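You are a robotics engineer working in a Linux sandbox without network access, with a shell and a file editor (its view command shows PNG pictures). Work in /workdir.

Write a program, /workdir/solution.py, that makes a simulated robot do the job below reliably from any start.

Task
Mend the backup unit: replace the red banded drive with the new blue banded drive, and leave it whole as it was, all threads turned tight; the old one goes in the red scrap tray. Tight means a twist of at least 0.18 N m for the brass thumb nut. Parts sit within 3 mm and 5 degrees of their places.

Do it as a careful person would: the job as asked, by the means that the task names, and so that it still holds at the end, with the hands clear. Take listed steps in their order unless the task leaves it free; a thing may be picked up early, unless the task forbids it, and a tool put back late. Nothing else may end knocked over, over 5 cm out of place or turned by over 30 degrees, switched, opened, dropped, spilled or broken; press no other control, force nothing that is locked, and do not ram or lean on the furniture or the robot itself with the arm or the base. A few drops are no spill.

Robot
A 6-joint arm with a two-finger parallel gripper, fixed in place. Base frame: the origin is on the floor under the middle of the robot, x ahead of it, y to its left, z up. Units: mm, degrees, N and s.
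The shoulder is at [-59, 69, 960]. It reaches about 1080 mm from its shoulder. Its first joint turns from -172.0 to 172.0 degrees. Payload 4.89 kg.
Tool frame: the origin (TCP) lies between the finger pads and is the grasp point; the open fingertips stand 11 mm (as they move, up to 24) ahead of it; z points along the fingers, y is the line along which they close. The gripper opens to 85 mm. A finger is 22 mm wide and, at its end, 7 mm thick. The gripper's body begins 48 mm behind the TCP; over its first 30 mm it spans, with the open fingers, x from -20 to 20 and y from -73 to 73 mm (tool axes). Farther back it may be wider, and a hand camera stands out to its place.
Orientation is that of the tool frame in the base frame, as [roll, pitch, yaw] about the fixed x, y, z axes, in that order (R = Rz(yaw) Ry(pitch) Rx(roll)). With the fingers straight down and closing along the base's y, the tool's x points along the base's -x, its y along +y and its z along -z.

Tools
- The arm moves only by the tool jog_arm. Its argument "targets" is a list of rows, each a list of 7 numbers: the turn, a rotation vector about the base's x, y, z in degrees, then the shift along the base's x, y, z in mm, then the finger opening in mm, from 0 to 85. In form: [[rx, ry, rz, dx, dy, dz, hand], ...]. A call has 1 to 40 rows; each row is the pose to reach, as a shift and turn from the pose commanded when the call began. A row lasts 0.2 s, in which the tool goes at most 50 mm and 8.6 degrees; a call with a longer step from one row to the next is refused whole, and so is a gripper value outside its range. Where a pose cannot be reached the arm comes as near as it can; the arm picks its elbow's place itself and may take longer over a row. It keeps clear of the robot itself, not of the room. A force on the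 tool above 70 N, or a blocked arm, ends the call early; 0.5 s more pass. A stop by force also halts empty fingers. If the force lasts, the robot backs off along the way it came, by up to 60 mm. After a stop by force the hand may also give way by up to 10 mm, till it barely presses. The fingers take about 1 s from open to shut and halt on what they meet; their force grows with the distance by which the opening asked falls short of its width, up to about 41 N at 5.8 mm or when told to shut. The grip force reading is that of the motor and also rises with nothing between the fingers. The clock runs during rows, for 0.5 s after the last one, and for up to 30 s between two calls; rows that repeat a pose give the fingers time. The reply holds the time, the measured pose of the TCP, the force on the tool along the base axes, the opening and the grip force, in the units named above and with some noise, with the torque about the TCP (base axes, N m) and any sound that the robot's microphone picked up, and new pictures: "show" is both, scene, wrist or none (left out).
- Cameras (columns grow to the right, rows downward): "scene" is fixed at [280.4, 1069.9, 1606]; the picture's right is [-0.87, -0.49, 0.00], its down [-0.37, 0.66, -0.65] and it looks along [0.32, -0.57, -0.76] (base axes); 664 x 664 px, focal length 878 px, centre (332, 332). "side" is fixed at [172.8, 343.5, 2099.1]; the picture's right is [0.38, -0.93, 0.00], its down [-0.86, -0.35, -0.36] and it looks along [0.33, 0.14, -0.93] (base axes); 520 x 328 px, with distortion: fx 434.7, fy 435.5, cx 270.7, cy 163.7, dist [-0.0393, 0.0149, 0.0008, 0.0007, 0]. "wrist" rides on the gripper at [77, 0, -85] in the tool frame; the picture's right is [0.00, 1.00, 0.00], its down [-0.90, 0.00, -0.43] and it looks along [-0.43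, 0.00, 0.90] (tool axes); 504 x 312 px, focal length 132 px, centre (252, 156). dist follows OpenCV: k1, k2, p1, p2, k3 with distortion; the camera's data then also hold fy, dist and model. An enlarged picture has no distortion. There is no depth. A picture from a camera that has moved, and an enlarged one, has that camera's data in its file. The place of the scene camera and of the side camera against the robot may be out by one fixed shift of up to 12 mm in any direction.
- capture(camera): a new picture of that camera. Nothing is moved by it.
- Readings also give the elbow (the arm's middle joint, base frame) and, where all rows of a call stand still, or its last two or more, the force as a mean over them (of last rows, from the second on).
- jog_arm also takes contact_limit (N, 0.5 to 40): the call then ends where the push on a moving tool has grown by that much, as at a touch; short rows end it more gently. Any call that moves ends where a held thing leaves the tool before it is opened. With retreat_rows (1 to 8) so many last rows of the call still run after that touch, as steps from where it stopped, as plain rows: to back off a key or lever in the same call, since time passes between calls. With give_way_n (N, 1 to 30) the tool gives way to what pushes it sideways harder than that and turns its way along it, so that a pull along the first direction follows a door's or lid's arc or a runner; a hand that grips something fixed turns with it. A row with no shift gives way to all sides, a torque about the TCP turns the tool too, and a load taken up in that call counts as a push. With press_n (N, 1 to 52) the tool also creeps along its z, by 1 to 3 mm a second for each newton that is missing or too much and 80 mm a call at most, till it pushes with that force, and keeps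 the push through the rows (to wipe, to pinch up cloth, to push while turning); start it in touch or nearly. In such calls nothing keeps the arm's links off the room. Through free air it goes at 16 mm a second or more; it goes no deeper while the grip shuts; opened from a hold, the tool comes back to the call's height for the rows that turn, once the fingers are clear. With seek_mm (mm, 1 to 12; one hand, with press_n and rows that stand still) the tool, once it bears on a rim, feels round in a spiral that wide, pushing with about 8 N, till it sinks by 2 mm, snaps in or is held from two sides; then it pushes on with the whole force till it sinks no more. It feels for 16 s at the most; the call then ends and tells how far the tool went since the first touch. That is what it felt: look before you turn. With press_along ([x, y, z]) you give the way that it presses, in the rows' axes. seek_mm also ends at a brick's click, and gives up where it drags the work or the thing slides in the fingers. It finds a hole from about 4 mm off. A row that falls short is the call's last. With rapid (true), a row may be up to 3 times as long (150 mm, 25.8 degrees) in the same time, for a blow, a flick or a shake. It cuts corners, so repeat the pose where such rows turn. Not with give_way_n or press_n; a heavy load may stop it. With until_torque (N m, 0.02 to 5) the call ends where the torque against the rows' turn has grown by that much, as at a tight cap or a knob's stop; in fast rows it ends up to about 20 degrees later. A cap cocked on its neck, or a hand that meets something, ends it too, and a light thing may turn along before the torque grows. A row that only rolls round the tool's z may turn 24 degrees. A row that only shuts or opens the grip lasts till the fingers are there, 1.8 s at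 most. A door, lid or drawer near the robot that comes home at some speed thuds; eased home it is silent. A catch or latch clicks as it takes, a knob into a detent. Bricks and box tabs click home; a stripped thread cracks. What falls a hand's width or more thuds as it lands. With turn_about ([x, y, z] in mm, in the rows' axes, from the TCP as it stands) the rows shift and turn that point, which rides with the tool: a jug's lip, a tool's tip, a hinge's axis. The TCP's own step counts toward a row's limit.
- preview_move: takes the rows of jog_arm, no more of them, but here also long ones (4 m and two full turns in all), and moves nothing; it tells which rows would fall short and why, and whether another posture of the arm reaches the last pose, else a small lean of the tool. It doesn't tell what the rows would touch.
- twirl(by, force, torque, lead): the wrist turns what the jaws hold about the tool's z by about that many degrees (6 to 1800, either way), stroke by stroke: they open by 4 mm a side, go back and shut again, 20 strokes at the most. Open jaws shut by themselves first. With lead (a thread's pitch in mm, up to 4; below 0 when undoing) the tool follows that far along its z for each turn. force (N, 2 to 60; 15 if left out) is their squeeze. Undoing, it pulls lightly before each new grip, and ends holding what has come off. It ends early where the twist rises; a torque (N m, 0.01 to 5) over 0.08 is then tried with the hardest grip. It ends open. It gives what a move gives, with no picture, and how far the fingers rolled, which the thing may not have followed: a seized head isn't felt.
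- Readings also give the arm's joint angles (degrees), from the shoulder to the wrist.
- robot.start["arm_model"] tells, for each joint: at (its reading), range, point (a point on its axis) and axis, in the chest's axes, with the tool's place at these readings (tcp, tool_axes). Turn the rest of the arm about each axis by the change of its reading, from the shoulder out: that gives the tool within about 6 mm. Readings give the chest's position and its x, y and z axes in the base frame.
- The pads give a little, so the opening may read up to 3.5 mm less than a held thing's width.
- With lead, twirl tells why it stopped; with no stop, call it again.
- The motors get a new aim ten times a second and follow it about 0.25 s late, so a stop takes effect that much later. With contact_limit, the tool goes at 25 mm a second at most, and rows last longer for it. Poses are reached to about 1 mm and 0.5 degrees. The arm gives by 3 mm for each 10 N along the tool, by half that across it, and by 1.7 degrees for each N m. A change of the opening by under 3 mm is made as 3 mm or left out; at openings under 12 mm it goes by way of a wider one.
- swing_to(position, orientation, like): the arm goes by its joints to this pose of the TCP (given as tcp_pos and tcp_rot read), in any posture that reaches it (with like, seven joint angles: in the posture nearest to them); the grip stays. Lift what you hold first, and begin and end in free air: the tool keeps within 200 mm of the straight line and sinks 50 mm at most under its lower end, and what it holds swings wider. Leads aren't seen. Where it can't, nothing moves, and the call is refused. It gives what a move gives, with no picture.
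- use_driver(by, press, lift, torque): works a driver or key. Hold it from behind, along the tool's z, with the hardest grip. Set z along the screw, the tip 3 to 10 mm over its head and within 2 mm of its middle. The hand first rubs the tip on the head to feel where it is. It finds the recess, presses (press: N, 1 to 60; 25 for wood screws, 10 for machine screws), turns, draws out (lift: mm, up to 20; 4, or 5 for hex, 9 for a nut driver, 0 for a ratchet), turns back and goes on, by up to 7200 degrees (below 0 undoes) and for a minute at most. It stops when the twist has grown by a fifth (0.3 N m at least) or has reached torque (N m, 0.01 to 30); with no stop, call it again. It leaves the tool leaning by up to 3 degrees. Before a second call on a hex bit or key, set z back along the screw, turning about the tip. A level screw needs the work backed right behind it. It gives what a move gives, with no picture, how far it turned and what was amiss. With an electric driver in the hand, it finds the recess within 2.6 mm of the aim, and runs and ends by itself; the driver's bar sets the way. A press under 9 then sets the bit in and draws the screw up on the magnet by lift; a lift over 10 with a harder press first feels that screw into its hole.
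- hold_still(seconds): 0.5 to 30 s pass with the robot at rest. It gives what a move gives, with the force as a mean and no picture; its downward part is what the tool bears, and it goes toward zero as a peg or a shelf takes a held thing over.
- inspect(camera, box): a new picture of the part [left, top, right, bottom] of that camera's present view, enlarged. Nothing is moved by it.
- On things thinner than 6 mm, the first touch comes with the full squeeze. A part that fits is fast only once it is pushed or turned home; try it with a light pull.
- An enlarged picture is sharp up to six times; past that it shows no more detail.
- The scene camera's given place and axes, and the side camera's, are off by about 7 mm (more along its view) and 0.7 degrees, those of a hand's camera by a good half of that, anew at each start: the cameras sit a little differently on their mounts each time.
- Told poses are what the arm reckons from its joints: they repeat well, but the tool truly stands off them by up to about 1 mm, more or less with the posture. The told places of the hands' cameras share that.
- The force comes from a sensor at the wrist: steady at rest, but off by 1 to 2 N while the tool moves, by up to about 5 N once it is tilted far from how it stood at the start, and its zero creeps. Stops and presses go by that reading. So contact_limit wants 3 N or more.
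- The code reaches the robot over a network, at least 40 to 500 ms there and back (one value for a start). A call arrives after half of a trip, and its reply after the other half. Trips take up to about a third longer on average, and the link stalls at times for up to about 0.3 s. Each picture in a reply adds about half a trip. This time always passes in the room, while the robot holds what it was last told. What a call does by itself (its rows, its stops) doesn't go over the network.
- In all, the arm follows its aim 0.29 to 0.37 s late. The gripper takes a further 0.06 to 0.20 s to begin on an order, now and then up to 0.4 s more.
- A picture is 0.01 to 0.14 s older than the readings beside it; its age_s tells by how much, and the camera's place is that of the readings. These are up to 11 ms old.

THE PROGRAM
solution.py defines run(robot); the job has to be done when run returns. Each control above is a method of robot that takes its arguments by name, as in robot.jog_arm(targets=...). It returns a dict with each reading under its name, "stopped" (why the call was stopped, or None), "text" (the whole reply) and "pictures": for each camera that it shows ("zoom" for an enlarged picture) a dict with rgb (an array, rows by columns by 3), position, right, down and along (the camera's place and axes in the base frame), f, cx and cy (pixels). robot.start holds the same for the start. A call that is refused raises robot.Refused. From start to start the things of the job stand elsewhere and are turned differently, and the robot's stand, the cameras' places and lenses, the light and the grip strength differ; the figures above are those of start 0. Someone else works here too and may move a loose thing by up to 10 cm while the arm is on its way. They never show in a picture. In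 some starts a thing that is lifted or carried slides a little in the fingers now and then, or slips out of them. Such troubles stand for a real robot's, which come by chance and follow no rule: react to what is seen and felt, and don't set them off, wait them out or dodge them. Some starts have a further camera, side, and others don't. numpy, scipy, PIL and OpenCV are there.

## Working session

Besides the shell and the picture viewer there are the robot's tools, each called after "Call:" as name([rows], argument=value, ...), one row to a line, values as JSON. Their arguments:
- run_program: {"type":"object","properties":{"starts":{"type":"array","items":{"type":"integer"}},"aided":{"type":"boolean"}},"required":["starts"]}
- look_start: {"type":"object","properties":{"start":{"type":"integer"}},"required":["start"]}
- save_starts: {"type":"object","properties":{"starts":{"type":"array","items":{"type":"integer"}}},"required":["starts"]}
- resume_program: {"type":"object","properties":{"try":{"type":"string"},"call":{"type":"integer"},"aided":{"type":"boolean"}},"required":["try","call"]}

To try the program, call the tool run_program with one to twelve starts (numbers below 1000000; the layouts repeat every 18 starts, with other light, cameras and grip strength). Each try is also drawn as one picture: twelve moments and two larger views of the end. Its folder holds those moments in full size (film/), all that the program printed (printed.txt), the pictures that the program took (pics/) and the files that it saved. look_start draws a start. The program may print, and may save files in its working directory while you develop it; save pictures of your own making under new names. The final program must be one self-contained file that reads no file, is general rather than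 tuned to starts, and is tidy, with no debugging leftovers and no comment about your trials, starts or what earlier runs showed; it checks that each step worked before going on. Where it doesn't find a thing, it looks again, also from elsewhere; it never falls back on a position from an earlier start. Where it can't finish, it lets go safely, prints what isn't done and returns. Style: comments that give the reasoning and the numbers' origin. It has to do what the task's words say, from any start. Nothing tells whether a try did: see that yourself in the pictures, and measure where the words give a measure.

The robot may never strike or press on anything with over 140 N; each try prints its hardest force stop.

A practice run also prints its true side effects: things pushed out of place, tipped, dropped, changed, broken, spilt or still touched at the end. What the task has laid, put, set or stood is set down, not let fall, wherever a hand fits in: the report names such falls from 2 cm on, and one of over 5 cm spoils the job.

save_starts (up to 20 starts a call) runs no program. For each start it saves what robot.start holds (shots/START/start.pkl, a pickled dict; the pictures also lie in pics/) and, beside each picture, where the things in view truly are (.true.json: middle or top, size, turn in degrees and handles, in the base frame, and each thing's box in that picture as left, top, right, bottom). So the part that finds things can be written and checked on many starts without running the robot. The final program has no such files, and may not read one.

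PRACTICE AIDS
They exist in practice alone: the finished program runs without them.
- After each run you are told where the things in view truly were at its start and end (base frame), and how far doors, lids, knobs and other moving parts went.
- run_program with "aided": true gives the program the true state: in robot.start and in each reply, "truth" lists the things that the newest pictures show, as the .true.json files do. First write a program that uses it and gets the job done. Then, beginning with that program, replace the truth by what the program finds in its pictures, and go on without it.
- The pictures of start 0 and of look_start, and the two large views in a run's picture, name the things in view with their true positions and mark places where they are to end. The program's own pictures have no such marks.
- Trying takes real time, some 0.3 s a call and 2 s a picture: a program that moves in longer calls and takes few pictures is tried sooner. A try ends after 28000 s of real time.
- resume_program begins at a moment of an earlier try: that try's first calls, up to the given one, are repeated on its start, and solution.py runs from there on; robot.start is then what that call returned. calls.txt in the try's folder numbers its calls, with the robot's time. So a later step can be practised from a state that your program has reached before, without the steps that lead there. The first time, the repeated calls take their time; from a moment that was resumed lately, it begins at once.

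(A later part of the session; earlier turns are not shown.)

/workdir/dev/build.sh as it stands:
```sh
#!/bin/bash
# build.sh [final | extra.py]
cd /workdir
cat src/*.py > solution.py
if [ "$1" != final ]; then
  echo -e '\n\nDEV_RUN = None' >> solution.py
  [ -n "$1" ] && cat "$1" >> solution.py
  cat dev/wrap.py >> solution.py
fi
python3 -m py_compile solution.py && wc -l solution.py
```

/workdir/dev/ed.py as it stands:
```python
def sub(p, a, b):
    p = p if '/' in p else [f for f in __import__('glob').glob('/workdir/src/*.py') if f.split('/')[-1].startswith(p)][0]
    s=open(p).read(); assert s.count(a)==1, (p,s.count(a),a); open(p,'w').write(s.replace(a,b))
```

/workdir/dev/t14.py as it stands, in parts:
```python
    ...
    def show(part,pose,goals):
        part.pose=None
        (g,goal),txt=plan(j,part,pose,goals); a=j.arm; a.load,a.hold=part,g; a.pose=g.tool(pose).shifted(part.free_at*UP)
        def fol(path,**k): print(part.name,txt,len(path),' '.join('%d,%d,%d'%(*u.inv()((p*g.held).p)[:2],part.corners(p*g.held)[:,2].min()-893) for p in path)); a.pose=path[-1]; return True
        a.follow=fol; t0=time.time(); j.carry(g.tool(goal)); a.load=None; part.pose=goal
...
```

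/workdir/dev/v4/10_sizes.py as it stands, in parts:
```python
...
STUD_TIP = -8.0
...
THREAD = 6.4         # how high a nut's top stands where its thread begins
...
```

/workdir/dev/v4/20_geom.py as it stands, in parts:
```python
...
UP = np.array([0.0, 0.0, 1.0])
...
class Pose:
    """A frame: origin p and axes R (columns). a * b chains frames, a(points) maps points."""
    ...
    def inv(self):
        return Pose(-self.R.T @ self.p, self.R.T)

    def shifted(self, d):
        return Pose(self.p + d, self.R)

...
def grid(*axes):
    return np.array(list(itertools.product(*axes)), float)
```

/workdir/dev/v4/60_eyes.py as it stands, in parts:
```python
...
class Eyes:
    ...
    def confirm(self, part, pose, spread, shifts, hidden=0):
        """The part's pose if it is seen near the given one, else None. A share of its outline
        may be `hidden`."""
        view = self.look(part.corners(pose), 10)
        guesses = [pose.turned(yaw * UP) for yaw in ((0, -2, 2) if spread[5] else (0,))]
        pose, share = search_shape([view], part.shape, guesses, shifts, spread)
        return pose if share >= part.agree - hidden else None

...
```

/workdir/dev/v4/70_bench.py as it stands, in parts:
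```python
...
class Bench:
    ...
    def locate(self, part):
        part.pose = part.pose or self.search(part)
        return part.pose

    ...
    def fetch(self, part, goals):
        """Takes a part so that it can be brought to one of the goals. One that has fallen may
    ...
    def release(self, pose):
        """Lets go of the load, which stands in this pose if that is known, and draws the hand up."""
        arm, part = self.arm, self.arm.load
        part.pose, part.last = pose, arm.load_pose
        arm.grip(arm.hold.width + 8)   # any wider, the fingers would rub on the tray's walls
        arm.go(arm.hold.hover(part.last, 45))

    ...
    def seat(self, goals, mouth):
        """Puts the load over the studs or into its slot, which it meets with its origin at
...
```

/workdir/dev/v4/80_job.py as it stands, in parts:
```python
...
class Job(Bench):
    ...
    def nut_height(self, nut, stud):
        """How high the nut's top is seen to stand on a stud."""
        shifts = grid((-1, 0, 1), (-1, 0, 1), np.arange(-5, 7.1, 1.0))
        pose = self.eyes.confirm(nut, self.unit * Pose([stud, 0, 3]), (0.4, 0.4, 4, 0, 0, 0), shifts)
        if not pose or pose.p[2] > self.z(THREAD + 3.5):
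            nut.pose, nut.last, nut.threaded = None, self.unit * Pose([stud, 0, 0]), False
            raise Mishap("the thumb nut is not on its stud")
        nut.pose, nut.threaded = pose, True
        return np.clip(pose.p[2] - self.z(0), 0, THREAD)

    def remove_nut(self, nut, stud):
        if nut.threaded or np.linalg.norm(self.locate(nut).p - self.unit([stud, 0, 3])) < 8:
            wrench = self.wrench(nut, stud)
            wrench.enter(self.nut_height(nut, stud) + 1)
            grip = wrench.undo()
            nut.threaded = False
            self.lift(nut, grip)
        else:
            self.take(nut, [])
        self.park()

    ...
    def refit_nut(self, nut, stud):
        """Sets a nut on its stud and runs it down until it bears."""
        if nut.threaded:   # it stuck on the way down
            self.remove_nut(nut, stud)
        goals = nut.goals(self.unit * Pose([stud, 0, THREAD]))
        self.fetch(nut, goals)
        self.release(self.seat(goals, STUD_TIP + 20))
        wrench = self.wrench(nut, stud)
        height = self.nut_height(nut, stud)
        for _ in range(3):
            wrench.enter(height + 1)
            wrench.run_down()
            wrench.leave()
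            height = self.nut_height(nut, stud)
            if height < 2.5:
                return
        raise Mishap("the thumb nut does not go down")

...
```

```bash
cd /workdir; python3 - <<'E'
exec(open('/workdir/dev/ed.py').read())
sub('80','''        """How high the nut's top is seen to stand on a stud."""
        shifts = grid((-1, 0, 1), (-1, 0, 1), np.arange(-5, 7.1, 1.0))
        pose = self.eyes.confirm(nut, self.unit * Pose([stud, 0, 3]), (0.4, 0.4, 4, 0, 0, 0), shifts)
''','''        """How high the nut's top is seen to stand on a stud. Its near rim, brass against brass,
        may not show."""
        shifts = grid((-1, 0, 1), (-1, 0, 1), np.arange(-5, 7.1, 1.0))
        pose = self.eyes.confirm(nut, self.unit * Pose([stud, 0, 3]), (0.4, 0.4, 4, 0, 0, 0), shifts, hidden=0.15)
''')
sub('80','''    def remove_nut(self, nut, stud):
        if nut.threaded or np.linalg.norm(self.locate(nut).p - self.unit([stud, 0, 3])) < 8:
''','''    def on_stud(self, nut, stud):
        """True if the nut sits on the stud, where it must be turned and not pulled."""
        offset = self.unit.inv() * self.locate(nut).shifted(-THREAD / 2 * UP)
        return np.linalg.norm(offset.p - (stud, 0, 0)) < THREAD / 2 + 3 and offset.tilt < 20

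    def remove_nut(self, nut, stud):
        if self.on_stud(nut, stud):
''')
sub('80','''        goals = nut.goals(self.unit * Pose([stud, 0, THREAD]))
        self.fetch(nut, goals)
        self.release(self.seat(goals, STUD_TIP + 20))
''','''        if not self.on_stud(nut, stud):
            goals = nut.goals(self.unit * Pose([stud, 0, THREAD]))
            self.fetch(nut, goals)
            self.release(self.seat(goals, STUD_TIP + 20))
''')
E
grep -n 'threaded' src/*
```

```text
src/40_parts.py:188:    name, threaded = "thumb nut", False
src/80_job.py:21:            nut.pose, nut.threaded = self.unit * Pose([stud, 0, 0]), True
src/80_job.py:116:            nut.pose, nut.last, nut.threaded = None, self.unit * Pose([stud, 0, 0]), False
src/80_job.py:118:        nut.pose, nut.threaded = pose, True
src/80_job.py:131:            nut.threaded = False
src/80_job.py:239:        if nut.threaded:   # it stuck on the way down
```

```bash
cd /workdir; python3 - <<'E'
exec(open('/workdir/dev/ed.py').read())
sub('80','''        offset = self.unit.inv() * self.locate(nut).shifted(-THREAD / 2 * UP)
        return np.linalg.norm(offset.p - (stud, 0, 0)) < THREAD / 2 + 3 and offset.tilt < 20
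''','''        pose = self.locate(nut)
        return nut.threaded or (np.linalg.norm(pose.p - self.unit([stud, 0, THREAD / 2])) < 7 and pose.tilt < 20)
''')
E
cat dev/drophook.py; (echo "SEED = 2; CHANCE = dict(thumb=0.5, lid=0, clamp=0.8, red=1, blue=1)"; cat dev/drophook.py) > /tmp/x.py; dev/build.sh /tmp/x.py
```

```text
def drop_run(robot):
    rng = np.random.default_rng(int(abs(sum(robot.start['tcp_pos']) * 10 + robot.start['pictures']['wrist']['rgb'].sum())) + SEED)
    lift, follow, st = Job.lift, Arm.follow, dict(left=None, drops={})
    LENGTH = dict(thumb=340, lid=450, clamp=400, red=450, blue=400)
    def lift_(self, part, grip):
        key = part.name.split()[0]; step = _S.get('step'); n = st['drops'].get(step, 0)
        st['left'] = rng.uniform(5, LENGTH[key]) if n == 0 and rng.random() < CHANCE.get(key, 0) else None
        lift(self, part, grip)
    def follow_(self, path, origin=None, **o):
        if st['left'] is None or not self.load or origin is not None: return follow(self, path, origin, **o)
        run = np.cumsum([np.linalg.norm(a.p - b.p) for a, b in zip([self.pose] + path, path)])
        if run[-1] < st['left']:
            p0 = self.pose.p; r = follow(self, path, origin, **o)
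            st['left'] -= run[-1] if r else np.linalg.norm(self.pose.p - p0); return r
        n = int(np.argmax(run >= st['left'])); st['left'] = None
        if n > 1 and not follow(self, path[:n - 1], None, **o): return False
        step = _S.get('step'); st['drops'][step] = 1
        rest = (path + path[-1:] * 3)[max(n - 1, 0):n + 2]
        if o: rest = [self.pose] * 2
        rows = [[*turn_vector(p.R @ self.pose.R.T), *(p.p - self.pose.p), self.hold.width + 12] for p in rest]
        at = _S['job'].unit.inv() * rest[1] * self.hold.held
        log('DROP', self.load.name, 'at', at.p, 'low %.0f' % self.load.corners(at)[:, 2].min())
        self.note(self.robot.jog_arm(targets=[[float(v) for v in r] for r in rows]))
        self.note(self.robot.hold_still(seconds=1))
        follow(self, [self.pose])
        log('DROP MISSED'); return False
    attempt = Job.attempt
    def attempt_(self, step, *a):
        _S['step'] = (step.__name__, *map(id, a)); return attempt(self, step, *a)
    Job.lift, Arm.follow, Job.attempt = lift_, follow_, attempt_
    _run(robot)
DEV_RUN = drop_run
2029 solution.py
```

Call:
run_program(starts=[4,15,33,16,12,22], aided=true)

```text
start 4: the program ran to its end; ended at 517 s after 293 calls; force stops 0; side effects: none; picture: runs/026_start4/film.png
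truly, at the start (base frame, mm): silver unit lid middle [565.0, 704.0, 859.0], turned -90.0 degrees; blue banded drive middle [565.0, 874.0, 800.0], turned -90.0 degrees; brass thumb nut middle [565.0, 766.0, 883.0], turned -90.0 degrees; brass thumb nut middle [565.0, 642.0, 883.0], turned -90.0 degrees; red scrap tray top [565.0, 499.0, 754.0], turned 90.0 degrees
truly, at the end (base frame, mm): silver unit lid middle [565.0, 704.0, 859.0], turned -90.0 degrees; blue banded drive middle [565.0, 874.0, 800.0], turned -90.0 degrees; brass thumb nut middle [545.0, 751.0, 886.0], turned -52.0 degrees; brass thumb nut middle [565.0, 642.0, 883.0], turned -90.0 degrees; red scrap tray top [565.0, 499.0, 754.0], turned 90.0 degrees; backup unit middle [565.0, 704.0, 817.0], turned -90.0 degrees; repair parts board middle [620.0, 704.0, 760.0], turned -90.0 degrees; red scrap tray middle [565.0, 499.0, 763.0], turned -90.0 degrees; backup unit leaflet middle [899.0, 722.0, 873.0], turned -85.0 degrees
Trying again: the thumb nut slipped out of the fingers.
Trying again: the fingers met something beside the thumb nut.
Trying again: the fingers met something beside the thumb nut.
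Trying again: the fingers met something beside the thumb nut.
Trying again: the fingers met something beside the thumb nut.
Trying again: the fingers met something beside the thumb nut.
Trying again: the fingers met something beside the thumb nut.
Trying again: the fingers met something beside the thumb nut.
Trying again: the fingers met something beside the thumb nut.
Trying again: the fingers met something beside the thumb nut.
Stopped: the fingers met something beside the thumb nut. Not done: take off the first nut; take off the second nut; take off the lid; take off the clamp bar; find the old drive; lay the old drive in the tray; put in the new drive; put back the clamp bar; put back the lid; put back the first nut; put back the second nut; tighten the second nut; tighten the first nut.

start 15: the program ran to its end; ended at 2782 s after 1575 calls; force stops 0; side effects: none; picture: runs/026_start15/film.png
truly, at the start (base frame, mm): silver unit lid middle [615.0, 654.0, 859.0], turned -90.0 degrees; blue banded drive middle [615.0, 824.0, 800.0], turned -90.0 degrees; brass thumb nut middle [615.0, 716.0, 883.0], turned -90.0 degrees; brass thumb nut middle [615.0, 592.0, 883.0], turned -90.0 degrees; red scrap tray top [615.0, 449.0, 754.0], turned 90.0 degrees
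truly, at the end (base frame, mm): silver unit lid middle [615.0, 653.0, 858.0], turned -91.0 degrees; blue banded drive middle [615.0, 654.0, 810.0], turned -90.0 degrees; brass thumb nut middle [615.0, 716.0, 883.0], turned -165.0 degrees; brass thumb nut middle [615.0, 592.0, 883.0], turned 12.0 degrees; red banded drive middle [616.0, 450.0, 759.0], turned -112.0 degrees; red scrap tray top [615.0, 449.0, 754.0], turned 90.0 degrees; backup unit middle [615.0, 654.0, 817.0], turned -90.0 degrees; repair parts board middle [670.0, 654.0, 760.0], turned -90.0 degrees; red scrap tray middle [615.0, 449.0, 763.0], turned -90.0 degrees; backup unit leaflet middle [962.0, 703.0, 873.0], turned -88.0 degrees
Trying again: the thumb nut slipped out of the fingers.
Trying again: the thumb nut slipped out of the fingers.
Trying again: the clamp bar slipped out of the fingers.
Trying again: the red banded drive slipped out of the fingers.
Trying again: the arm did not get where it was sent.
Trying again: the blue banded drive slipped out of the fingers.
Trying again: the clamp bar cannot be turned the right way up.
Trying again: the clamp bar is not where it was.
Trying again: the clamp bar slipped out of the fingers.
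Trying again: the clamp bar cannot be turned the right way up.
Trying again: the clamp bar cannot be turned the right way up.
Trying again: the clamp bar cannot be turned the right way up.
Trying again: the clamp bar cannot be turned the right way up.
Trying again: the clamp bar cannot be turned the right way up.
The drive is replaced, the unit is closed and both nuts are tight.

start 33: the program ran to its end; ended at 1275 s after 610 calls; force stops 0; side effects: none; picture: runs/026_start33/film.png
truly, at the start (base frame, mm): silver unit lid middle [615.0, 654.0, 859.0], turned -90.0 degrees; blue banded drive middle [615.0, 824.0, 800.0], turned -90.0 degrees; brass thumb nut middle [615.0, 716.0, 883.0], turned -90.0 degrees; brass thumb nut middle [615.0, 592.0, 883.0], turned -90.0 degrees; red scrap tray top [615.0, 449.0, 754.0], turned 90.0 degrees; red scrap tray middle [615.0, 449.0, 763.0], turned -90.0 degrees; white plug middle [502.0, 96.0, 744.0], turned 0.0 degrees; black plug middle [450.0, 96.0, 745.0], turned 0.0 degrees
truly, at the end (base frame, mm): silver unit lid middle [615.0, 655.0, 858.0], turned -90.0 degrees; blue banded drive middle [615.0, 654.0, 810.0], turned -90.0 degrees; brass thumb nut middle [614.0, 716.0, 883.0], turned -11.0 degrees; brass thumb nut middle [615.0, 592.0, 883.0], turned 16.0 degrees; red banded drive middle [616.0, 449.0, 759.0], turned 112.0 degrees; red scrap tray top [616.0, 449.0, 754.0], turned 90.0 degrees; backup unit middle [615.0, 654.0, 817.0], turned -90.0 degrees; repair parts board middle [671.0, 654.0, 760.0], turned -90.0 degrees; red scrap tray middle [616.0, 449.0, 763.0], turned -90.0 degrees; backup unit leaflet middle [962.0, 703.0, 873.0], turned -88.0 degrees
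Trying again: the red banded drive slipped out of the fingers.
Trying again: the clamp bar slipped out of the fingers.
Trying again: the thumb nut slipped out of the fingers.
The drive is replaced, the unit is closed and both nuts are tight.

start 16: the program ran to its end; ended at 1210 s after 670 calls; force stops 0; side effects: none; picture: runs/026_start16/film.png
truly, at the start (base frame, mm): silver unit lid middle [615.0, 654.0, 859.0], turned -90.0 degrees; blue banded drive middle [615.0, 824.0, 800.0], turned -90.0 degrees; brass thumb nut middle [615.0, 716.0, 883.0], turned -90.0 degrees; brass thumb nut middle [615.0, 592.0, 883.0], turned -90.0 degrees; red scrap tray top [615.0, 449.0, 754.0], turned 90.0 degrees
truly, at the end (base frame, mm): silver unit lid middle [615.0, 655.0, 858.0], turned -90.0 degrees; blue banded drive middle [615.0, 654.0, 810.0], turned -90.0 degrees; brass thumb nut middle [615.0, 716.0, 883.0], turned -164.0 degrees; brass thumb nut middle [615.0, 592.0, 883.0], turned 7.0 degrees; red banded drive middle [616.0, 449.0, 759.0], turned -68.0 degrees; red scrap tray top [615.0, 449.0, 754.0], turned 90.0 degrees; backup unit middle [615.0, 654.0, 817.0], turned -90.0 degrees; repair parts board middle [670.0, 654.0, 760.0], turned -90.0 degrees; red scrap tray middle [615.0, 449.0, 763.0], turned -90.0 degrees; backup unit leaflet middle [943.0, 605.0, 873.0], turned -89.0 degrees
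Trying again: the clamp bar slipped out of the fingers.
Trying again: the red banded drive slipped out of the fingers.
Trying again: the clamp bar slipped out of the fingers.
Trying again: the thumb nut slipped out of the fingers.
The drive is replaced, the unit is closed and both nuts are tight.

start 12: the program ran to its end; ended at 1415 s after 615 calls; force stops 0; side effects: none; picture: runs/026_start12/film.png
truly, at the start (base frame, mm): silver unit lid middle [515.0, 704.0, 859.0], turned -90.0 degrees; blue banded drive middle [515.0, 874.0, 800.0], turned -90.0 degrees; brass thumb nut middle [515.0, 766.0, 883.0], turned -90.0 degrees; brass thumb nut middle [515.0, 642.0, 883.0], turned -90.0 degrees; red scrap tray top [515.0, 499.0, 754.0], turned 90.0 degrees; black plug middle [350.0, 146.0, 745.0], turned 0.0 degrees; blue plug middle [298.0, 148.0, 746.0], turned 0.0 degrees; white plug middle [402.0, 146.0, 744.0], turned 0.0 degrees; red plug middle [246.0, 146.0, 745.0], turned 0.0 degrees; red scrap tray middle [515.0, 499.0, 763.0], turned -90.0 degrees
truly, at the end (base frame, mm): silver unit lid middle [515.0, 705.0, 858.0], turned -90.0 degrees; blue banded drive middle [515.0, 704.0, 810.0], turned -90.0 degrees; brass thumb nut middle [514.0, 766.0, 883.0], turned 13.0 degrees; brass thumb nut middle [515.0, 642.0, 883.0], turned 4.0 degrees; red banded drive middle [516.0, 511.0, 759.0], turned -71.0 degrees; red scrap tray top [515.0, 499.0, 754.0], turned 90.0 degrees; backup unit middle [515.0, 704.0, 817.0], turned -90.0 degrees; repair parts board middle [570.0, 704.0, 760.0], turned -90.0 degrees; red scrap tray middle [515.0, 499.0, 763.0], turned -90.0 degrees; backup unit leaflet middle [835.0, 827.0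, 873.0], turned -88.0 degrees
Trying again: the clamp bar slipped out of the fingers.
Trying again: the thumb nut slipped out of the fingers.
Trying again: the thumb nut slipped out of the fingers.
Trying again: the arm did not get where it was sent.
Trying again: the thumb nut slipped out of the fingers.
The drive is replaced, the unit is closed and both nuts are tight.

start 22: the program ran to its end; ended at 1226 s after 627 calls; force stops 0; side effects: none; picture: runs/026_start22/film.png
truly, at the start (base frame, mm): silver unit lid middle [565.0, 704.0, 859.0], turned -90.0 degrees; blue banded drive middle [565.0, 874.0, 800.0], turned -90.0 degrees; brass thumb nut middle [565.0, 766.0, 883.0], turned -90.0 degrees; brass thumb nut middle [565.0, 642.0, 883.0], turned -90.0 degrees; red scrap tray top [565.0, 499.0, 754.0], turned 90.0 degrees; black plug middle [400.0, 146.0, 745.0], turned 0.0 degrees; white plug middle [452.0, 146.0, 744.0], turned 0.0 degrees; blue plug middle [348.0, 148.0, 746.0], turned 0.0 degrees; red plug middle [296.0, 146.0, 745.0], turned 0.0 degrees; mini computer middle [595.0, 61.0, 770.0], turned -90.0 degrees
truly, at the end (base frame, mm): silver unit lid middle [565.0, 705.0, 859.0], turned -90.0 degrees; blue banded drive middle [565.0, 704.0, 810.0], turned -90.0 degrees; brass thumb nut middle [565.0, 766.0, 883.0], turned -55.0 degrees; brass thumb nut middle [565.0, 642.0, 883.0], turned 76.0 degrees; red banded drive middle [565.0, 499.0, 759.0], turned -67.0 degrees; red scrap tray top [565.0, 499.0, 754.0], turned 90.0 degrees; backup unit middle [565.0, 704.0, 817.0], turned -90.0 degrees; repair parts board middle [620.0, 704.0, 760.0], turned -90.0 degrees; red scrap tray middle [565.0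, 499.0, 763.0], turned -90.0 degrees; backup unit leaflet middle [899.0, 722.0, 873.0], turned -85.0 degrees
Trying again: the clamp bar slipped out of the fingers.
Trying again: the red banded drive slipped out of the fingers.
Trying again: the thumb nut slipped out of the fingers.
The drive is replaced, the unit is closed and both nuts are tight.
```

```bash
cd /workdir; grep -n -A45 'DROP' runs/026_start4/log.txt | cut -c1-200 | head -90; tail -22 runs/026_start4/log.txt | cut -c1-200
```

```text
94:DROP thumb nut at [63.2 26.9 27. ] low 7
95-  #89 t243.8 [520.2 761.2 932.6] [-179.5, 20.1, -125.3] F [ 0.4  0.7 -0.5] Mz -0.01 w 38.4  
96-  #90 t245.5 [520.2 761.2 932.4] [-179.6, 20.0, -125.3] F [ 0.3  1.  -0.4] Mz -0.01 w 38.4  
97-  #91 t247.2 [519.6 762.  932.5] [-179.6, 20.0, -125.3] F [ 0.3  1.  -0.1] Mz 0.00 w 0.0  
98-!! Mishap the thumb nut slipped out of the fingers
99-> clear_hand  []
100-  #92 t248.4 [519.5 761.8 938.5] [-179.6, 20.0, -125.3] F [ 0.   0.5 -0.3] Mz -0.02 w 0.0  
101-> remove_nut thumb nut [62.0]
102-> search thumb nut []
103-  #93 t251.1 [ 538.9  686.8 1003.4] [-179.9, 0.0, 179.8] F [ 0.4  0.2 -0.3] Mz 0.00 w 0.0  
104-  #96 t254.6 [ 486.6  755.8 1003.4] [-180.0, 0.0, 179.9] F [ 0.6 -0.3 -0.2] Mz 0.00 w 0.0  
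105-  #99 t258.0 [ 594.1  683.8 1003.4] [-180.0, 0.0, 179.8] F [-0.1  0.2  0.5] Mz 0.00 w 0.0  
106-> examine thumb nut []
107-  #102 t261.2 [552.2 733.1 959.3] [-180.0, 0.0, 179.9] F [ 0.6 -0.1  0.5] Mz 0.02 w 0.0  
108-  #105 t264.2 [612.  688.1 959.2] [-180.0, 0.0, 179.8] F [0.  0.5 0.2] Mz -0.01 w 0.0  
109-    ident16 share 0.77 moved [-9.9 -8.7 -3. ] rv[-47.  -96.1  96.1] -> [537.1 744.5 886.4] yaw 127.9 tilt 90.0  (1.4s)
110-   < examine [537.1 744.5 886.4] yaw 127.9 tilt 90.0 TRUE [545.0, 751.0, 886.0] y-52.0 t90 | [565.0, 642.0, 883.0] y-90.0 t0
111-> take thumb nut []
112-   < choose None
113-   < choose w26 goal [335.2 800.6 753.6] yaw 89.9 tilt 90.0 tool -5@180
114-  #108 t269.6 [543.3 749.1 942.7] [179.8, 5.3, -141.8] F [0.4 0.5 0.2] Mz 0.00 w 43.6  
115-    fit17 share 0.74 moved [ 0.3  0.5 -1.1] rv[-0.   0.   0.4] -> [537.4 745.  885.3] yaw 128.3 tilt 90.0  (0.1s)
116-   < confirm [537.4 745.  885.3] yaw 128.3 tilt 90.0 TRUE [545.0, 751.0, 886.0] y-52.0 t90 | [565.0, 642.0, 883.0] y-90.0 t0
117-  #111 t272.9 [543.7 749.6 925.5] [179.8, 4.8, -141.9] F [0.2 0.  0.7] Mz 0.00 w 43.6  
118-    fit18 share 0.74 moved [ 0.   0.  -0.2] rv[ 0.  0. -0.] -> [537.5 745.  885. ] yaw 128.3 tilt 90.0  (0.1s)
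119-   < confirm [537.5 745.  885. ] yaw 128.3 tilt 90.0 TRUE [545.0, 751.0, 886.0] y-52.0 t90 | [565.0, 642.0, 883.0] y-90.0 t0
120-  #114 t275.9 [543.7 749.7 922.5] [-179.7, 4.8, -141.3] F [0.4 0.  0.4] Mz 0.01 w 43.6  
121-  #115 t277.7 [543.  749.6 915. ] [-179.6, 5.5, -141.9] F [-0.1  0.3  1. ] Mz -0.01 w 43.6 stopped in row 5: the force on the tool  
122-!! Mishap the fingers met something beside the thumb nut
123-> clear_hand  []
124-  #116 t279.2 [543.2 749.5 915.1] [179.8, 5.4, -141.9] F [0.1 0.3 0.4] Mz -0.01 w 57.6  
125-  #117 t280.4 [543.5 749.7 938.2] [179.8, 5.1, -141.9] F [0.1 0.5 0.1] Mz 0.00 w 57.6  
126-> remove_nut thumb nut [62.0]
127-> search thumb nut []
128-  #118 t282.4 [ 551.   664.2 1003.6] [-180.0, 0.1, 179.8] F [ 0.1  0.5 -0.2] Mz 0.00 w 57.6  
129-  #121 t285.8 [ 505.5  745.8 1003.8] [-179.9, 0.1, 179.9] F [ 0.4  0.2 -0.3] Mz -0.01 w 57.6  
130-> examine thumb nut []
131-  #124 t288.9 [540.1 736.9 969.5] [-179.9, 0.1, 179.9] F [ 0.  -0.2  0.5] Mz -0.01 w 57.6  
132-  #127 t292.2 [611.  685.4 970. ] [179.7, -0.2, 179.8] F [-0.3  0.3  0.1] Mz -0.01 w 57.6  
133-    ident19 share 0.78 moved [ -1.   -4.6 -14. ] rv[-46.9 -96.2  96.2] -> [537.2 744.5 886.2] yaw 128.0 tilt 90.0  (1.4s)
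134-   < examine [537.2 744.5 886.2] yaw 128.0 tilt 90.0 TRUE [545.0, 751.0, 886.0] y-52.0 t90 | [565.0, 642.0, 883.0] y-90.0 t0
135-> take thumb nut []
136-   < choose None
137-   < choose w26 goal [335.2 800.6 753.6] yaw 89.9 tilt 90.0 tool -5@180
138-  #130 t297.6 [542.8 748.8 941.6] [-179.6, 4.9, -142.0] F [ 0.5  0.1 -0.2] Mz 0.00 w 44.8  
139-    fit20 share 0.75 moved [ 0.5  0.5 -1.1] rv[-0.  -0.   0.2] -> [537.7 745.  885. ] yaw 128.3 tilt 90.0  (0.1s)
  #275 t493.5 [ 504.3  744.7 1003.4] [180.0, -0.3, 179.8] F [ 0.4 -0.1  0.5] Mz 0.00 w 58.4  
> examine thumb nut []
  #278 t496.7 [546.1 732.  970.1] [179.6, 0.1, 179.8] F [0.1 0.  0.3] Mz 0.02 w 58.4  
  #281 t499.8 [607.  687.4 970.5] [-179.7, 0.0, 179.7] F [-0.1  0.2  0.1] Mz 0.00 w 58.4  
    ident40 share 0.80 moved [ -0.9  -4.4 -14. ] rv[-46.9 -96.2  96.2] -> [537.2 744.6 886.2] yaw 128.0 tilt 90.0  (1.6s)
   < examine [537.2 744.6 886.2] yaw 128.0 tilt 90.0 TRUE [545.0, 751.0, 886.0] y-52.0 t90 | [565.0, 642.0, 883.0] y-90.0 t0
> take thumb nut []
   < choose None
   < choose w26 goal [335.2 800.6 753.6] yaw 89.9 tilt 90.0 tool -30@180
  #284 t505.9 [537.8 746.5 942.4] [-179.8, 29.8, -141.7] F [1.1 0.8 0.1] Mz 0.02 w 44.4  
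    fit41 share 0.93 moved [ 0.3  0.4 -0.3] rv[-0.   0.   0.2] -> [537.5 745.  885.8] yaw 128.2 tilt 90.0  (0.0s)
   < confirm [537.5 745.  885.8] yaw 128.2 tilt 90.0 TRUE [545.0, 751.0, 886.0] y-52.0 t90 | [565.0, 642.0, 883.0] y-90.0 t0
  #287 t509.1 [538.3 745.5 926.9] [-179.8, 30.3, -141.8] F [0.6 1.4 0. ] Mz -0.04 w 44.4  
    fit42 share 0.94 moved [-0.1 -0.1  0.2] rv[0. 0. 0.] -> [537.5 745.  886. ] yaw 128.2 tilt 90.0  (0.0s)
   < confirm [537.5 745.  886. ] yaw 128.2 tilt 90.0 TRUE [545.0, 751.0, 886.0] y-52.0 t90 | [565.0, 642.0, 883.0] y-90.0 t0
  #290 t512.1 [538.7 745.5 924. ] [179.6, 29.7, -142.1] F [ 0.8  1.2 -0.1] Mz -0.02 w 44.4  
  #291 t513.8 [538.2 745.3 915.8] [179.9, 30.0, -142.0] F [ 0.3  1.2 -0.3] Mz -0.04 w 44.4 stopped in row 5: the force on the tool  
!! Mishap the fingers met something beside the thumb nut
> clear_hand  [120.0]
  #292 t515.2 [538.5 745.6 915.8] [179.8, 30.0, -141.6] F [0.3 1.  0.1] Mz 0.00 w 58.4  
  #293 t516.9 [ 538.3  745.5 1013.4] [179.8, 30.0, -141.6] F [ 0.8  1.3 -0.2] Mz -0.04 w 58.4  
END
```

```bash
cd /workdir; awk '/^> refit clamp/{f=1} f' runs/026_start15/log.txt | grep -E '^(> (refit|take|park|drag)|!!|DROP|   < (examine|choose|in_hand))' | cut -c1-190 | head -90
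```

```text
> refit clamp bar [-23.0, 10.0]
> take clamp bar []
   < examine [375.5 652.8 749.5] yaw 89.9 tilt 90.0 TRUE [371.0, 653.0, 749.0] y-90.0 t90
   < choose None
   < choose w10 goal [366.4 653.8 765.9] yaw 90.1 tilt 45.0 tool 45@-90
   < in_hand held [ 0.1 -5.  18. ] rv[   0.4  127.1 -127.1] at [376.  653.1 778.4] yaw 90.4 tilt 90.2 TRUE [371.0, 652.0, 779.0] y-90.0 t90
> park clamp bar []
   < choose w10 goal [366.4 653.8 765.9] yaw 90.1 tilt 45.0 tool 45@-90
> take clamp bar []
   < examine [365.1 653.4 749.5] yaw -90.5 tilt 90.0 TRUE [370.0, 653.0, 749.0] y-91.0 t90
   < choose None
   < choose w10 goal [366.4 653.8 765.9] yaw 90.1 tilt 45.0 tool 45@90
   < in_hand held [ 0.2  5.  17.5] rv[-90.   -0.2  -0.5] at [374.3 652.3 779. ] yaw 89.4 tilt 90.3 TRUE [370.0, 653.0, 780.0] y-91.0 t90
> park clamp bar []
   < choose w10 goal [366.4 653.8 765.9] yaw 90.1 tilt 45.0 tool 45@90
> take clamp bar []
   < examine [369.6 653.4 749.5] yaw 91.0 tilt 90.0 TRUE [365.0, 653.0, 749.0] y-89.0 t90
   < choose None
   < choose w10 goal [366.4 653.8 765.9] yaw 90.1 tilt 45.0 tool 45@-90
   < in_hand held [-0.9 -4.9 16.7] rv[   0.4 -127.1  127.1] at [369.5 654.4 779.8] yaw 91.0 tilt 90.1 TRUE [365.0, 653.0, 780.0] y-89.0 t90
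> park clamp bar []
   < choose w10 goal [366.4 653.8 765.9] yaw 90.1 tilt 45.0 tool -45@-90
> take clamp bar []
   < examine [373.9 653.3 749.5] yaw 89.9 tilt 90.0 TRUE [369.0, 653.0, 749.0] y-90.0 t90
   < choose None
   < choose w10 goal [366.4 653.8 765.9] yaw 90.1 tilt 45.0 tool 45@90
   < in_hand held [-0.5  4.9 17. ] rv[-90.   -0.1  -0.2] at [374.1 652.5 778.9] yaw 89.8 tilt 90.4 TRUE [369.0, 653.0, 780.0] y-90.0 t90
> park clamp bar []
   < choose w10 goal [366.4 653.8 765.9] yaw 90.1 tilt 45.0 tool 45@90
!! Mishap the clamp bar cannot be turned the right way up
> refit clamp bar [-23.0, 10.0]
> take clamp bar []
   < examine [365.  653.7 749.5] yaw -89.8 tilt 90.0 TRUE [371.0, 654.0, 749.0] y-90.0 t90
   < choose None
   < choose w10 goal [366.4 653.8 765.9] yaw 90.1 tilt 45.0 tool 50@-108
   < in_hand held [-1.  -4.9 33.6] rv[  29.9  110.2 -110.2] at [375.3 647.6 767.9] yaw 90.2 tilt 90.3 TRUE [371.0, 654.0, 779.0] y-90.0 t90
> park clamp bar []
   < choose w10 goal [366.4 653.8 758.9] yaw 90.1 tilt 45.0 tool 52@-112
> take clamp bar []
   < examine [357.4 660.  749.5] yaw -94.5 tilt 90.0 TRUE [362.0, 659.0, 749.0] y-95.0 t90
   < choose None
   < choose w10 goal [366.4 653.8 765.9] yaw 90.1 tilt 45.0 tool 50@108
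   < in_hand held [-3.8  5.  25.9] rv[-89.3 -13.4 -13.4] at [367.  659.6 772.8] yaw 85.9 tilt 89.7 TRUE [362.0, 659.0, 780.0] y-94.0 t89
> park clamp bar []
   < choose w10 goal [366.4 653.8 758.9] yaw 90.1 tilt 45.0 tool 47@102
> take clamp bar []
   < examine [363.1 653.6 749.5] yaw -93.9 tilt 90.0 TRUE [368.0, 653.0, 749.0] y-94.0 t90
   < choose None
   < choose w10 goal [366.4 653.8 765.9] yaw 90.1 tilt 45.0 tool -50@-72
!! Mishap the clamp bar is not where it was
> refit clamp bar [-23.0, 10.0]
> take clamp bar []
   < examine [349.  703.  749.5] yaw -93.9 tilt 90.0 TRUE [354.0, 703.0, 749.0] y-94.0 t90
   < choose None
   < choose w10 goal [366.4 653.8 765.9] yaw 90.1 tilt 45.0 tool 45@-90
   < in_hand held [ 0.1 -5.1 17.4] rv[   0.7  127.1 -127.1] at [359.1 703.  778.7] yaw 86.4 tilt 89.9 TRUE [354.0, 702.0, 780.0] y-94.0 t91
> park clamp bar []
   < choose w10 goal [366.4 653.8 765.9] yaw 90.1 tilt 45.0 tool 45@-90
DROP clamp bar at [   0.   248.5 -120.3] low -134
!! Mishap the clamp bar slipped out of the fingers
> refit clamp bar [-23.0, 10.0]
> take clamp bar []
   < examine [368.2 655.4 749.5] yaw 91.3 tilt 90.0 TRUE [364.0, 655.0, 749.0] y-89.0 t90
   < choose None
   < choose w10 goal [366.4 653.8 765.9] yaw 90.1 tilt 45.0 tool 45@-90
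   < in_hand held [-0.1 -5.  18.4] rv[   1.4  126.8 -126.7] at [368.1 656.  777.7] yaw 91.6 tilt 90.1 TRUE [363.0, 655.0, 780.0] y-88.0 t90
> park clamp bar []
   < choose w10 goal [366.4 653.8 765.9] yaw 90.1 tilt 45.0 tool 45@-91
> take clamp bar []
   < examine [368.6 652.8 749.5] yaw -90.3 tilt 90.0 TRUE [373.0, 653.0, 749.0] y-90.0 t90
   < choose None
   < choose w10 goal [366.4 653.8 765.9] yaw 90.1 tilt 45.0 tool 45@90
   < in_hand held [ 0.1  5.  17.6] rv[-90.   -0.   -0.2] at [377.9 651.7 778.7] yaw 89.8 tilt 90.2 TRUE [373.0, 652.0, 780.0] y-90.0 t90
> park clamp bar []
   < choose w10 goal [366.4 653.8 765.9] yaw 90.1 tilt 45.0 tool 45@90
> take clamp bar []
   < examine [367.  653.9 749.5] yaw -90.2 tilt 90.0 TRUE [373.0, 654.0, 749.0] y-90.0 t90
   < choose None
   < choose w10 goal [366.4 653.8 765.9] yaw 90.1 tilt 45.0 tool 50@-108
   < in_hand held [-2.8 -5.  31.1] rv[  24.7  113.7 -113.7] at [377.6 650.1 768.8] yaw 90.1 tilt 89.9 TRUE [373.0, 654.0, 779.0] y-90.0 t90
> park clamp bar []
   < choose w10 goal [366.4 653.8 758.9] yaw 90.1 tilt 45.0 tool 50@-108
> take clamp bar []
   < examine [362.2 657.9 749.5] yaw -91.0 tilt 90.0 TRUE [367.0, 658.0, 749.0] y-91.0 t90
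   < choose None
   < choose w10 goal [366.4 653.8 765.9] yaw 90.1 tilt 45.0 tool 50@108
   < in_hand held [-3.9  4.9 22.9] rv[-89.5 -10.7 -10.7] at [372.8 657.1 775.8] yaw 89.0 tilt 90.0 TRUE [368.0, 658.0, 780.0] y-91.0 t90
> park clamp bar []
   < choose w10 goal [366.4 653.8 765.9] yaw 90.1 tilt 45.0 tool 47@100
!! Mishap the clamp bar cannot be turned the right way up
```

```bash
cd /workdir; awk '/^> refit clamp/{f=1} f' runs/026_start15/log.txt | cut -c1-170 | sed -n 22,46p; echo; grep -l 'w10 goal' runs/0*/log.txt | while read f; do echo $f $(grep -c 'w10 goal' $f); done; tail -n 400 runs/026_start15/log.txt | grep -E '^(> (refit|take|park|drag)|!!|DROP|   < (examine|choose))' | cut -c1-150 | head -30
```

```text
  #437 t818.3 [371.5 653.5 765.6] [179.8, 0.0, -90.1] F [ 0.4 -0.7  0. ] Mz 0.02 w 28.1  
  #438 t819.9 [371.4 653.5 765.8] [179.8, 0.0, -89.6] F [ 0.5 -0.6  0.3] Mz 0.01 w 9.9  
> lift clamp bar []
  #439 t822.0 [371.1 653.1 796.4] [179.8, 0.0, -89.6] F [ 0.4 -0.4 -0.9] Mz 0.00 w 9.9  
    fit62 share 0.98 moved [ 0.3  0.  -1.1] rv[ 0.  -0.4 -0. ] -> [-0.1 -5.  -2. ] yaw -0.0 tilt 90.0  (0.2s)
   < in_hand held [ 0.1 -5.  18. ] rv[   0.4  127.1 -127.1] at [376.  653.1 778.4] yaw 90.4 tilt 90.2 TRUE [371.0, 652.0, 779.0] y-90.0 t90
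> park clamp bar []
> bring clamp bar [0.0]
   < choose w10 goal [366.4 653.8 765.9] yaw 90.1 tilt 45.0 tool 45@-90
  #442 t826.0 [350.4 654.2 781.9] [-135.0, -0.2, -90.3] F [-0.4 -0.8 -2.3] Mz 0.16 w 9.9  
  #443 t827.2 [350.3 653.3 787.2] [-135.1, -0.2, -90.3] F [-0.2 -0.9 -2.6] Mz 0.16 w 9.9  
> touch_down clamp bar []
  #444 t829.3 [350.5 653.8 771. ] [-135.0, -0.2, -90.3] F [-0.2 -0.7 -2.5] Mz 0.14 w 9.9  
   < touch_down -4.17
> release clamp bar []
  #445 t830.5 [350.5 653.8 771. ] [-135.0, -0.2, -90.3] F [-0.2 -0.6 -2.2] Mz 0.16 w 17.9  
  #446 t831.9 [318.3 653.4 802. ] [-135.0, -0.2, -90.3] F [-0.3 -1.1 -2.6] Mz 0.18 w 17.9  
> take clamp bar []
> search clamp bar []
  #447 t833.7 [318.3 653.3 935.5] [-134.9, -0.1, -90.2] F [-0.6 -0.6 -2.5] Mz 0.12 w 17.9  
  #448 t837.3 [ 381.8  574.2 1003.8] [-179.8, -0.1, -179.7] F [ 0.5 -0.3  0. ] Mz 0.01 w 17.9  
  #451 t840.4 [ 381.2  733.9 1003. ] [179.9, -0.2, 179.9] F [ 0.4 -0.6 -0.1] Mz 0.00 w 17.9  
> examine clamp bar []
  #454 t843.6 [419.2 609.2 933.8] [-180.0, 0.1, 179.9] F [ 0.4  0.1 -0.2] Mz 0.01 w 17.9  
  #457 t846.8 [452.  699.7 933.9] [-179.9, 0.1, -179.7] F [ 0.4 -0.4 -0.3] Mz 0.01 w 17.9  

runs/024_start22/log.txt 2
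runs/026_start15/log.txt 61
runs/026_start22/log.txt 2
   < examine [377.5 654.9 749.5] yaw 89.9 tilt 90.0 TRUE [373.0, 655.0, 749.0] y-90.0 t90
   < choose None
   < choose w10 goal [366.4 653.8 765.9] yaw 90.1 tilt 45.0 tool 50@-108
> park clamp bar []
   < choose w10 goal [366.4 653.8 758.9] yaw 90.1 tilt 45.0 tool 47@-100
!! Mishap the clamp bar cannot be turned the right way up
> refit clamp bar [-23.0, 10.0]
> take clamp bar []
   < examine [373.2 653.6 749.5] yaw 96.6 tilt 90.0 TRUE [369.0, 654.0, 749.0] y-84.0 t90
   < choose None
   < choose w10 goal [366.4 653.8 765.9] yaw 90.1 tilt 45.0 tool 50@108
> park clamp bar []
   < choose w10 goal [366.4 653.8 765.9] yaw 90.1 tilt 45.0 tool 47@100
> take clamp bar []
   < examine [366.7 653.8 749.5] yaw -97.0 tilt 90.0 TRUE [372.0, 653.0, 749.0] y-97.0 t90
   < choose None
   < choose w10 goal [366.4 653.8 765.9] yaw 90.1 tilt 45.0 tool -50@-72
> park clamp bar []
   < choose w10 goal [366.4 653.8 765.9] yaw 90.1 tilt 45.0 tool -50@-72
> take clamp bar []
   < examine [363.3 652.8 750.5] yaw 90.7 tilt 0.0 TRUE [363.0, 653.0, 745.0] y-89.0 t0
   < choose w18 goal [614.8 654.2 870.5] yaw 90.1 tilt 0.0 tool 25@90
   < choose w18 goal [614.8 654.2 870.5] yaw 90.1 tilt 0.0 tool 25@90
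> refit lid [-20.0, 3.0]
> take lid []
   < choose w14 goal [614.8 654.2 873.5] yaw 90.1 tilt 0.0 tool 0@90
   < choose w14 goal [614.8 654.2 873.5] yaw 90.1 tilt 0.0 tool 0@90
> refit_nut thumb nut [62.0]
> take thumb nut []
   < choose None
```

```bash
cd /workdir; ls -t dev | head -50 | tr '\n' ' '; grep -l DEV_RUN dev/*.py; grep -B3 -A14 'w10 goal' runs/026_start22/log.txt | cut -c1-170 | grep -E '^(>|!!|DROP|   <)' 
```

```text
t30.py v4 t29.py t28.py t20.py t12.py t27.py t26.py t25.py t24.py t23.py t22.py t21.py a.png drophook.py stress.py fallback_021.py t18.py wrap.py v3 sum.sh t14.py ex6.py t17.py t16.py v2 lib.py b.png drops1.py mis.sh ex5.py t15.py t13.py ed.py build.sh v1 t11.py t10.py 30_view_prev.py t9.py t8.py t7.py t6.py t5.py t4.py 30_view_old.py t2.py t3.py obs.pkl t1.py dev/drophook.py
dev/ex5.py
dev/ex6.py
dev/stress.py
dev/wrap.py
   < examine [340.7 700.9 775.7] yaw -88.6 tilt 90.0 TRUE [389.0, 702.0, 775.0] y-89.0 t90 | [565.0, 499.0, 763.0] y-90.0 t0
   < choose None
   < choose w10 goal [347.5 704.  768.9] yaw 90.0 tilt 90.0 tool 45@180
   < confirm [341.5 701.  773.8] yaw 91.2 tilt 90.0 TRUE [389.0, 702.0, 775.0] y-89.0 t90 | [565.0, 499.0, 763.0] y-90.0 t0
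   < confirm [342.9 700.9 772.7] yaw 91.2 tilt 90.0 TRUE [389.0, 702.0, 775.0] y-89.0 t90 | [565.0, 499.0, 763.0] y-90.0 t0
> lift red banded drive []
   < in_hand held [20.1 -0.  15.3] rv[69.3 69.2 69.2] at [342.9 700.7 849.6] yaw 91.1 tilt 90.1 TRUE [389.0, 701.0, 851.0] y-89.0 t90 | [565.0, 499.0, 763.0] y-90.0 t0
> park red banded drive []
> bring red banded drive [0.0]
   < choose w10 goal [347.5 704.  768.9] yaw 90.0 tilt 90.0 tool 45@180
> touch_down red banded drive []
   < touch_down -1.67
> release red banded drive []
> take red banded drive []
> search red banded drive []
> examine red banded drive []
```

```bash
cd /workdir; cat dev/ex6.py; cat dev/t29.py; cat dev/t12.py | head -40; grep -n '< calibrate' runs/026_start15/log.txt | tail -1;  grep -n -B3 '> refit clamp' runs/026_start15/log.txt | head -5
```

```text
def ex6(robot):
    r = robot._r; arm = Arm(robot)
    def show(tag, key):
        rep = r.capture(camera='scene')
        T = [t for t in rep['truth'] if 'centre' in t and key in t['name'] and 'goal' not in t['name']]
        log(tag, [(t['name'][:9], t['centre'], t['yaw'], t['tilt']) for t in T])
        return T
    key, near, top, lean = EX
    arm.opening = 0
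    arm.go(arm.pose.shifted((980 - arm.pose.p[2]) * UP))
    for press in (3, 6, 12):
        T = show('before', key); c = min((vec(*t['centre']) for t in T), key=lambda c: np.linalg.norm(c[:2] - near))
        R = hand(180, lean); tool = Pose(c + (top + finger_drop(R)) * UP - (fingertips(0) - 8) * R[:, 2], R)
        arm.travel(tool.shifted(20 * UP), 960 if press == 3 else 0)
        arm.feel(tool.shifted(-15 * UP), 3, step=2)
        s = arm.pose
        arm.follow([s.shifted(-(press - 3) / 3.3 * UP)] * 3); arm.rest()
        s = s.shifted(-(press - 3) / 3.3 * UP)
        arm.follow(line(s, s.shifted(vec(-25, 0, 0)), 5), origin=s); arm.rest(); log('F', arm.force)
        arm.go(arm.pose.shifted(25 * UP))
    show('after', key)
DEV_RUN = ex6
# offline: plan a whole recovery for parts in random resting poses
exec(open('/workdir/dev/t25.py').read().rsplit('if __name__',1)[0])
def settle(part,pose,U):
    """drop flat on the nearest face"""
    pose=part.twins(pose)[0]
    c=(part.corners(Pose()).min(0)+part.corners(Pose()).max(0))/2
    if isinstance(part,Bar): ax=[pose.R[:,2],-pose.R[:,2]] if abs(pose.R[2,2])>0.45 else [pose.R[:,1],-pose.R[:,1]]
    elif isinstance(part,Drive): ax=[pose.R[:,0],-pose.R[:,0]] if abs(pose.R[2,1])<0.98 else [pose.R[:,1],-pose.R[:,1]]
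    else: ax=np.concatenate([pose.R.T,-pose.R.T])
    R=turn(swing(max(ax,key=lambda a:a[2]),UP))@pose.R
    l=U.inv()(pose(c)); return part.standing(U([l[0],l[1],BOARD if l[1]<70 and abs(l[0])<300 else MAT]),R)
def lower(j,part,pose):
    T=j.obstacles(part); pts=np.concatenate([grid(*(np.linspace(a,b,int((b-a)/3)+2) for a,b in zip(*s))) for s in part.solids])
    z=150
    while z>-20:
        d=distances(pose.shifted(z*UP)(pts),T).min()
        if d<0.3: break
        z-=max(d*0.9,0.3)
    return pose.shifted(z*UP),z
def trial(a):
    s,k,kind=a; rng=np.random.default_rng(k); j=job(s); U=j.unit
    part=dict(nut=j.nuts[k%2],bar=j.bar,red=j.old,blue=j.new)[kind.split('-')[0]]; part.pose=None; post=kind.split('-')[1]
    if kind.startswith('nut') and k%4<2:
        j.lid.pose=U.shifted(LID_TOP*UP); j.bar.pose=U.shifted(BAR_TOP*UP)
    for _ in range(500):
        x=dict(nut=(-170,170),bar=(-40,40),red=(-240,20),blue=(-20,220))[kind.split('-')[0]]; x=rng.uniform(*x); y=rng.uniform(55,150) if k%2 else rng.uniform(55,290 if kind[:3] in('nut','bar') else 200)
        if kind.startswith('nut'): R=turn(rng.uniform(0,360)*UP)@turn([dict(up=0,down=180,side=90,cone=47)[post],0,0])
        elif kind.startswith('bar'):
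            R=turn(rng.normal(0,3 if post=='lean' else 15)*UP)@turn([dict(flat=0,side=90,lean=-rng.uniform(35,58))[post],0,0])
            if post=='lean': y=77
        else:
            way=rng.normal(90,10) if post=='edge' else rng.choice([0,180])+rng.normal(0,30)
            R=turn(way*UP)@turn([0,90,0])@turn((90*(post=='edge')+180*rng.integers(2))*UP)
            if post=='lean': R=turn([-rng.uniform(6,10),0,0])@R; y=rng.uniform(80,100)
        pose,z=lower(j,part,part.standing(U([x,y,MAT]),U.R@R))
        if z<1 or post=='lean' and z<4 or 9<z<11 and y<70: break
    goals={'nut':lambda:part.goals(U*Pose([STUD*(1-2*(k%2)),0,THREAD])),'bar':lambda:part.goals(U.shifted(BAR_TOP*UP)),'red':lambda:j.old.slanted(j.tray.pose([0,0,-22]),j.tray.pose.yaw+vec(0,180)),
      'blu':lambda:[g for sh in range(0,41,5) for g in part.goals(j.slot.shifted(sh*UP),sh/2)]}[kind[:3]]()
    out=[]
    for _ in range(6):
        p,txt=plan(j,part,pose,goals)
        if p:
            out.append(txt)
            if txt[0]=='D': break
            pose=settle(part,p[1],U); continue
        def travel(t): raise Dragged
        j.travel=travel
        try: j.drag(part,pose); out.append('STUCK'); break
        except Dragged as e:
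            tb=e.__traceback__.tb_next.tb_frame.f_locals; pose=settle(part,pose.shifted(tb['shift']),U); out.append('drag%s'%(U.R.T@tb['shift'])[:2].round())
    return s,k,kind,round(x),round(y),out
if __name__=='__main__':
    from multiprocessing import Pool
    kinds=sys.argv[2].split(',') if len(sys.argv)>2 else 'nut-up nut-down nut-side nut-cone bar-flat bar-side bar-lean red-flat red-edge red-lean blue-flat blue-edge blue-lean'.split()
    with Pool(2) as P: R=P.map(trial,[(s,100*s+k,kind) for kind in kinds for s in (1,4,15,11,12) for k in range(int(sys.argv[1]))],1)
    import collections
    for kind in kinds: print(kind,dict(collections.Counter(''.join(o[0] for o in r[-1]) for r in R if r[2]==kind)))
    for r in R:
        if r[-1][-1][0]!='D' or len(r[-1])>4: print(*r)
exec(open('/workdir/dev/lib.py').read())
import time
def mkjob(s, spots=True):
    st=pickle.load(open(f'shots/{s}/start.pkl','rb'))
    T=json.load(open(f'shots/{s}/pics/000_scene.true.json')); T=T if isinstance(T,list) else T['things']
    c=np.array([t['centre'] for t in T if 'lid' in t['name']][0]); c[2]=893
    class R: start=st
    j=Job(R); j.set_unit(level(c,90)); j.tray.pose=level(j.unit([-205,0,BOARD+26]),90); j.stand=level(j.unit([170,0,BOARD+100]),90)
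    for d,x in zip(j.fitted,SLOTS): d.pose=j.unit*Pose([x,0,DRIVE_TOP])
    if spots:
        for p,xy in zip((j.nuts[0],j.nuts[1],j.lid,j.bar,j.old,j.new),((132,180),(-132,180),(0,214),(-190,240),(-260,220),(-260,220))): j.spots[p]=j.unit([*xy,MAT])
    return j
def plan(j,part,pose,goals):
    t0=time.time(); things=j.obstacles(part)
    grips=[(g,c+j.cost(part,g,g.tool(pose),things)) for g,c in part.grips(pose)]
    d=j.choose(part,pose,[g for g in grips if g[0].width>10],goals); p=d or j.choose(part,pose,grips,eased(j.rests(part)))
    if not p: return None,'NONE'
    g,goal=p; a,b=g.tool(pose),g.tool(goal)
    ln=lambda t:'%d@%d'%(round((180-t.tilt)*np.sign(t.R[2,0]+1e-6)),round(heading(t.R[:,0])))
    return p,'%s w%d %s>%s z%d t%d%s'%('D' if d else 'R',g.width,ln(a),ln(b),round(goal.p[2]-893),round(goal.tilt),' %.0fs'%(time.time()-t0) if time.time()-t0>2 else '')
34:   < calibrate [614.8 654.2 893.5] yaw 90.1 tilt 0.0 miss 0.21 mount [-1.   1.1 -6.1] rv[ 0.8 -0.3  0.1]
500-  #414 t785.5 [615.2 654.4 884.1] [179.9, 0.2, -180.0] F [-0.2 -0.4 14.3] Mz 0.01 w 0.0  snap
501-  #415 t786.7 [614.7 653.7 899. ] [-179.8, 0.1, -180.0] F [ 0.5 -0.5 -0.3] Mz -0.01 w 0.0  
502-   < press_home 1.0
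503:> refit clamp bar [-23.0, 10.0]
--
```

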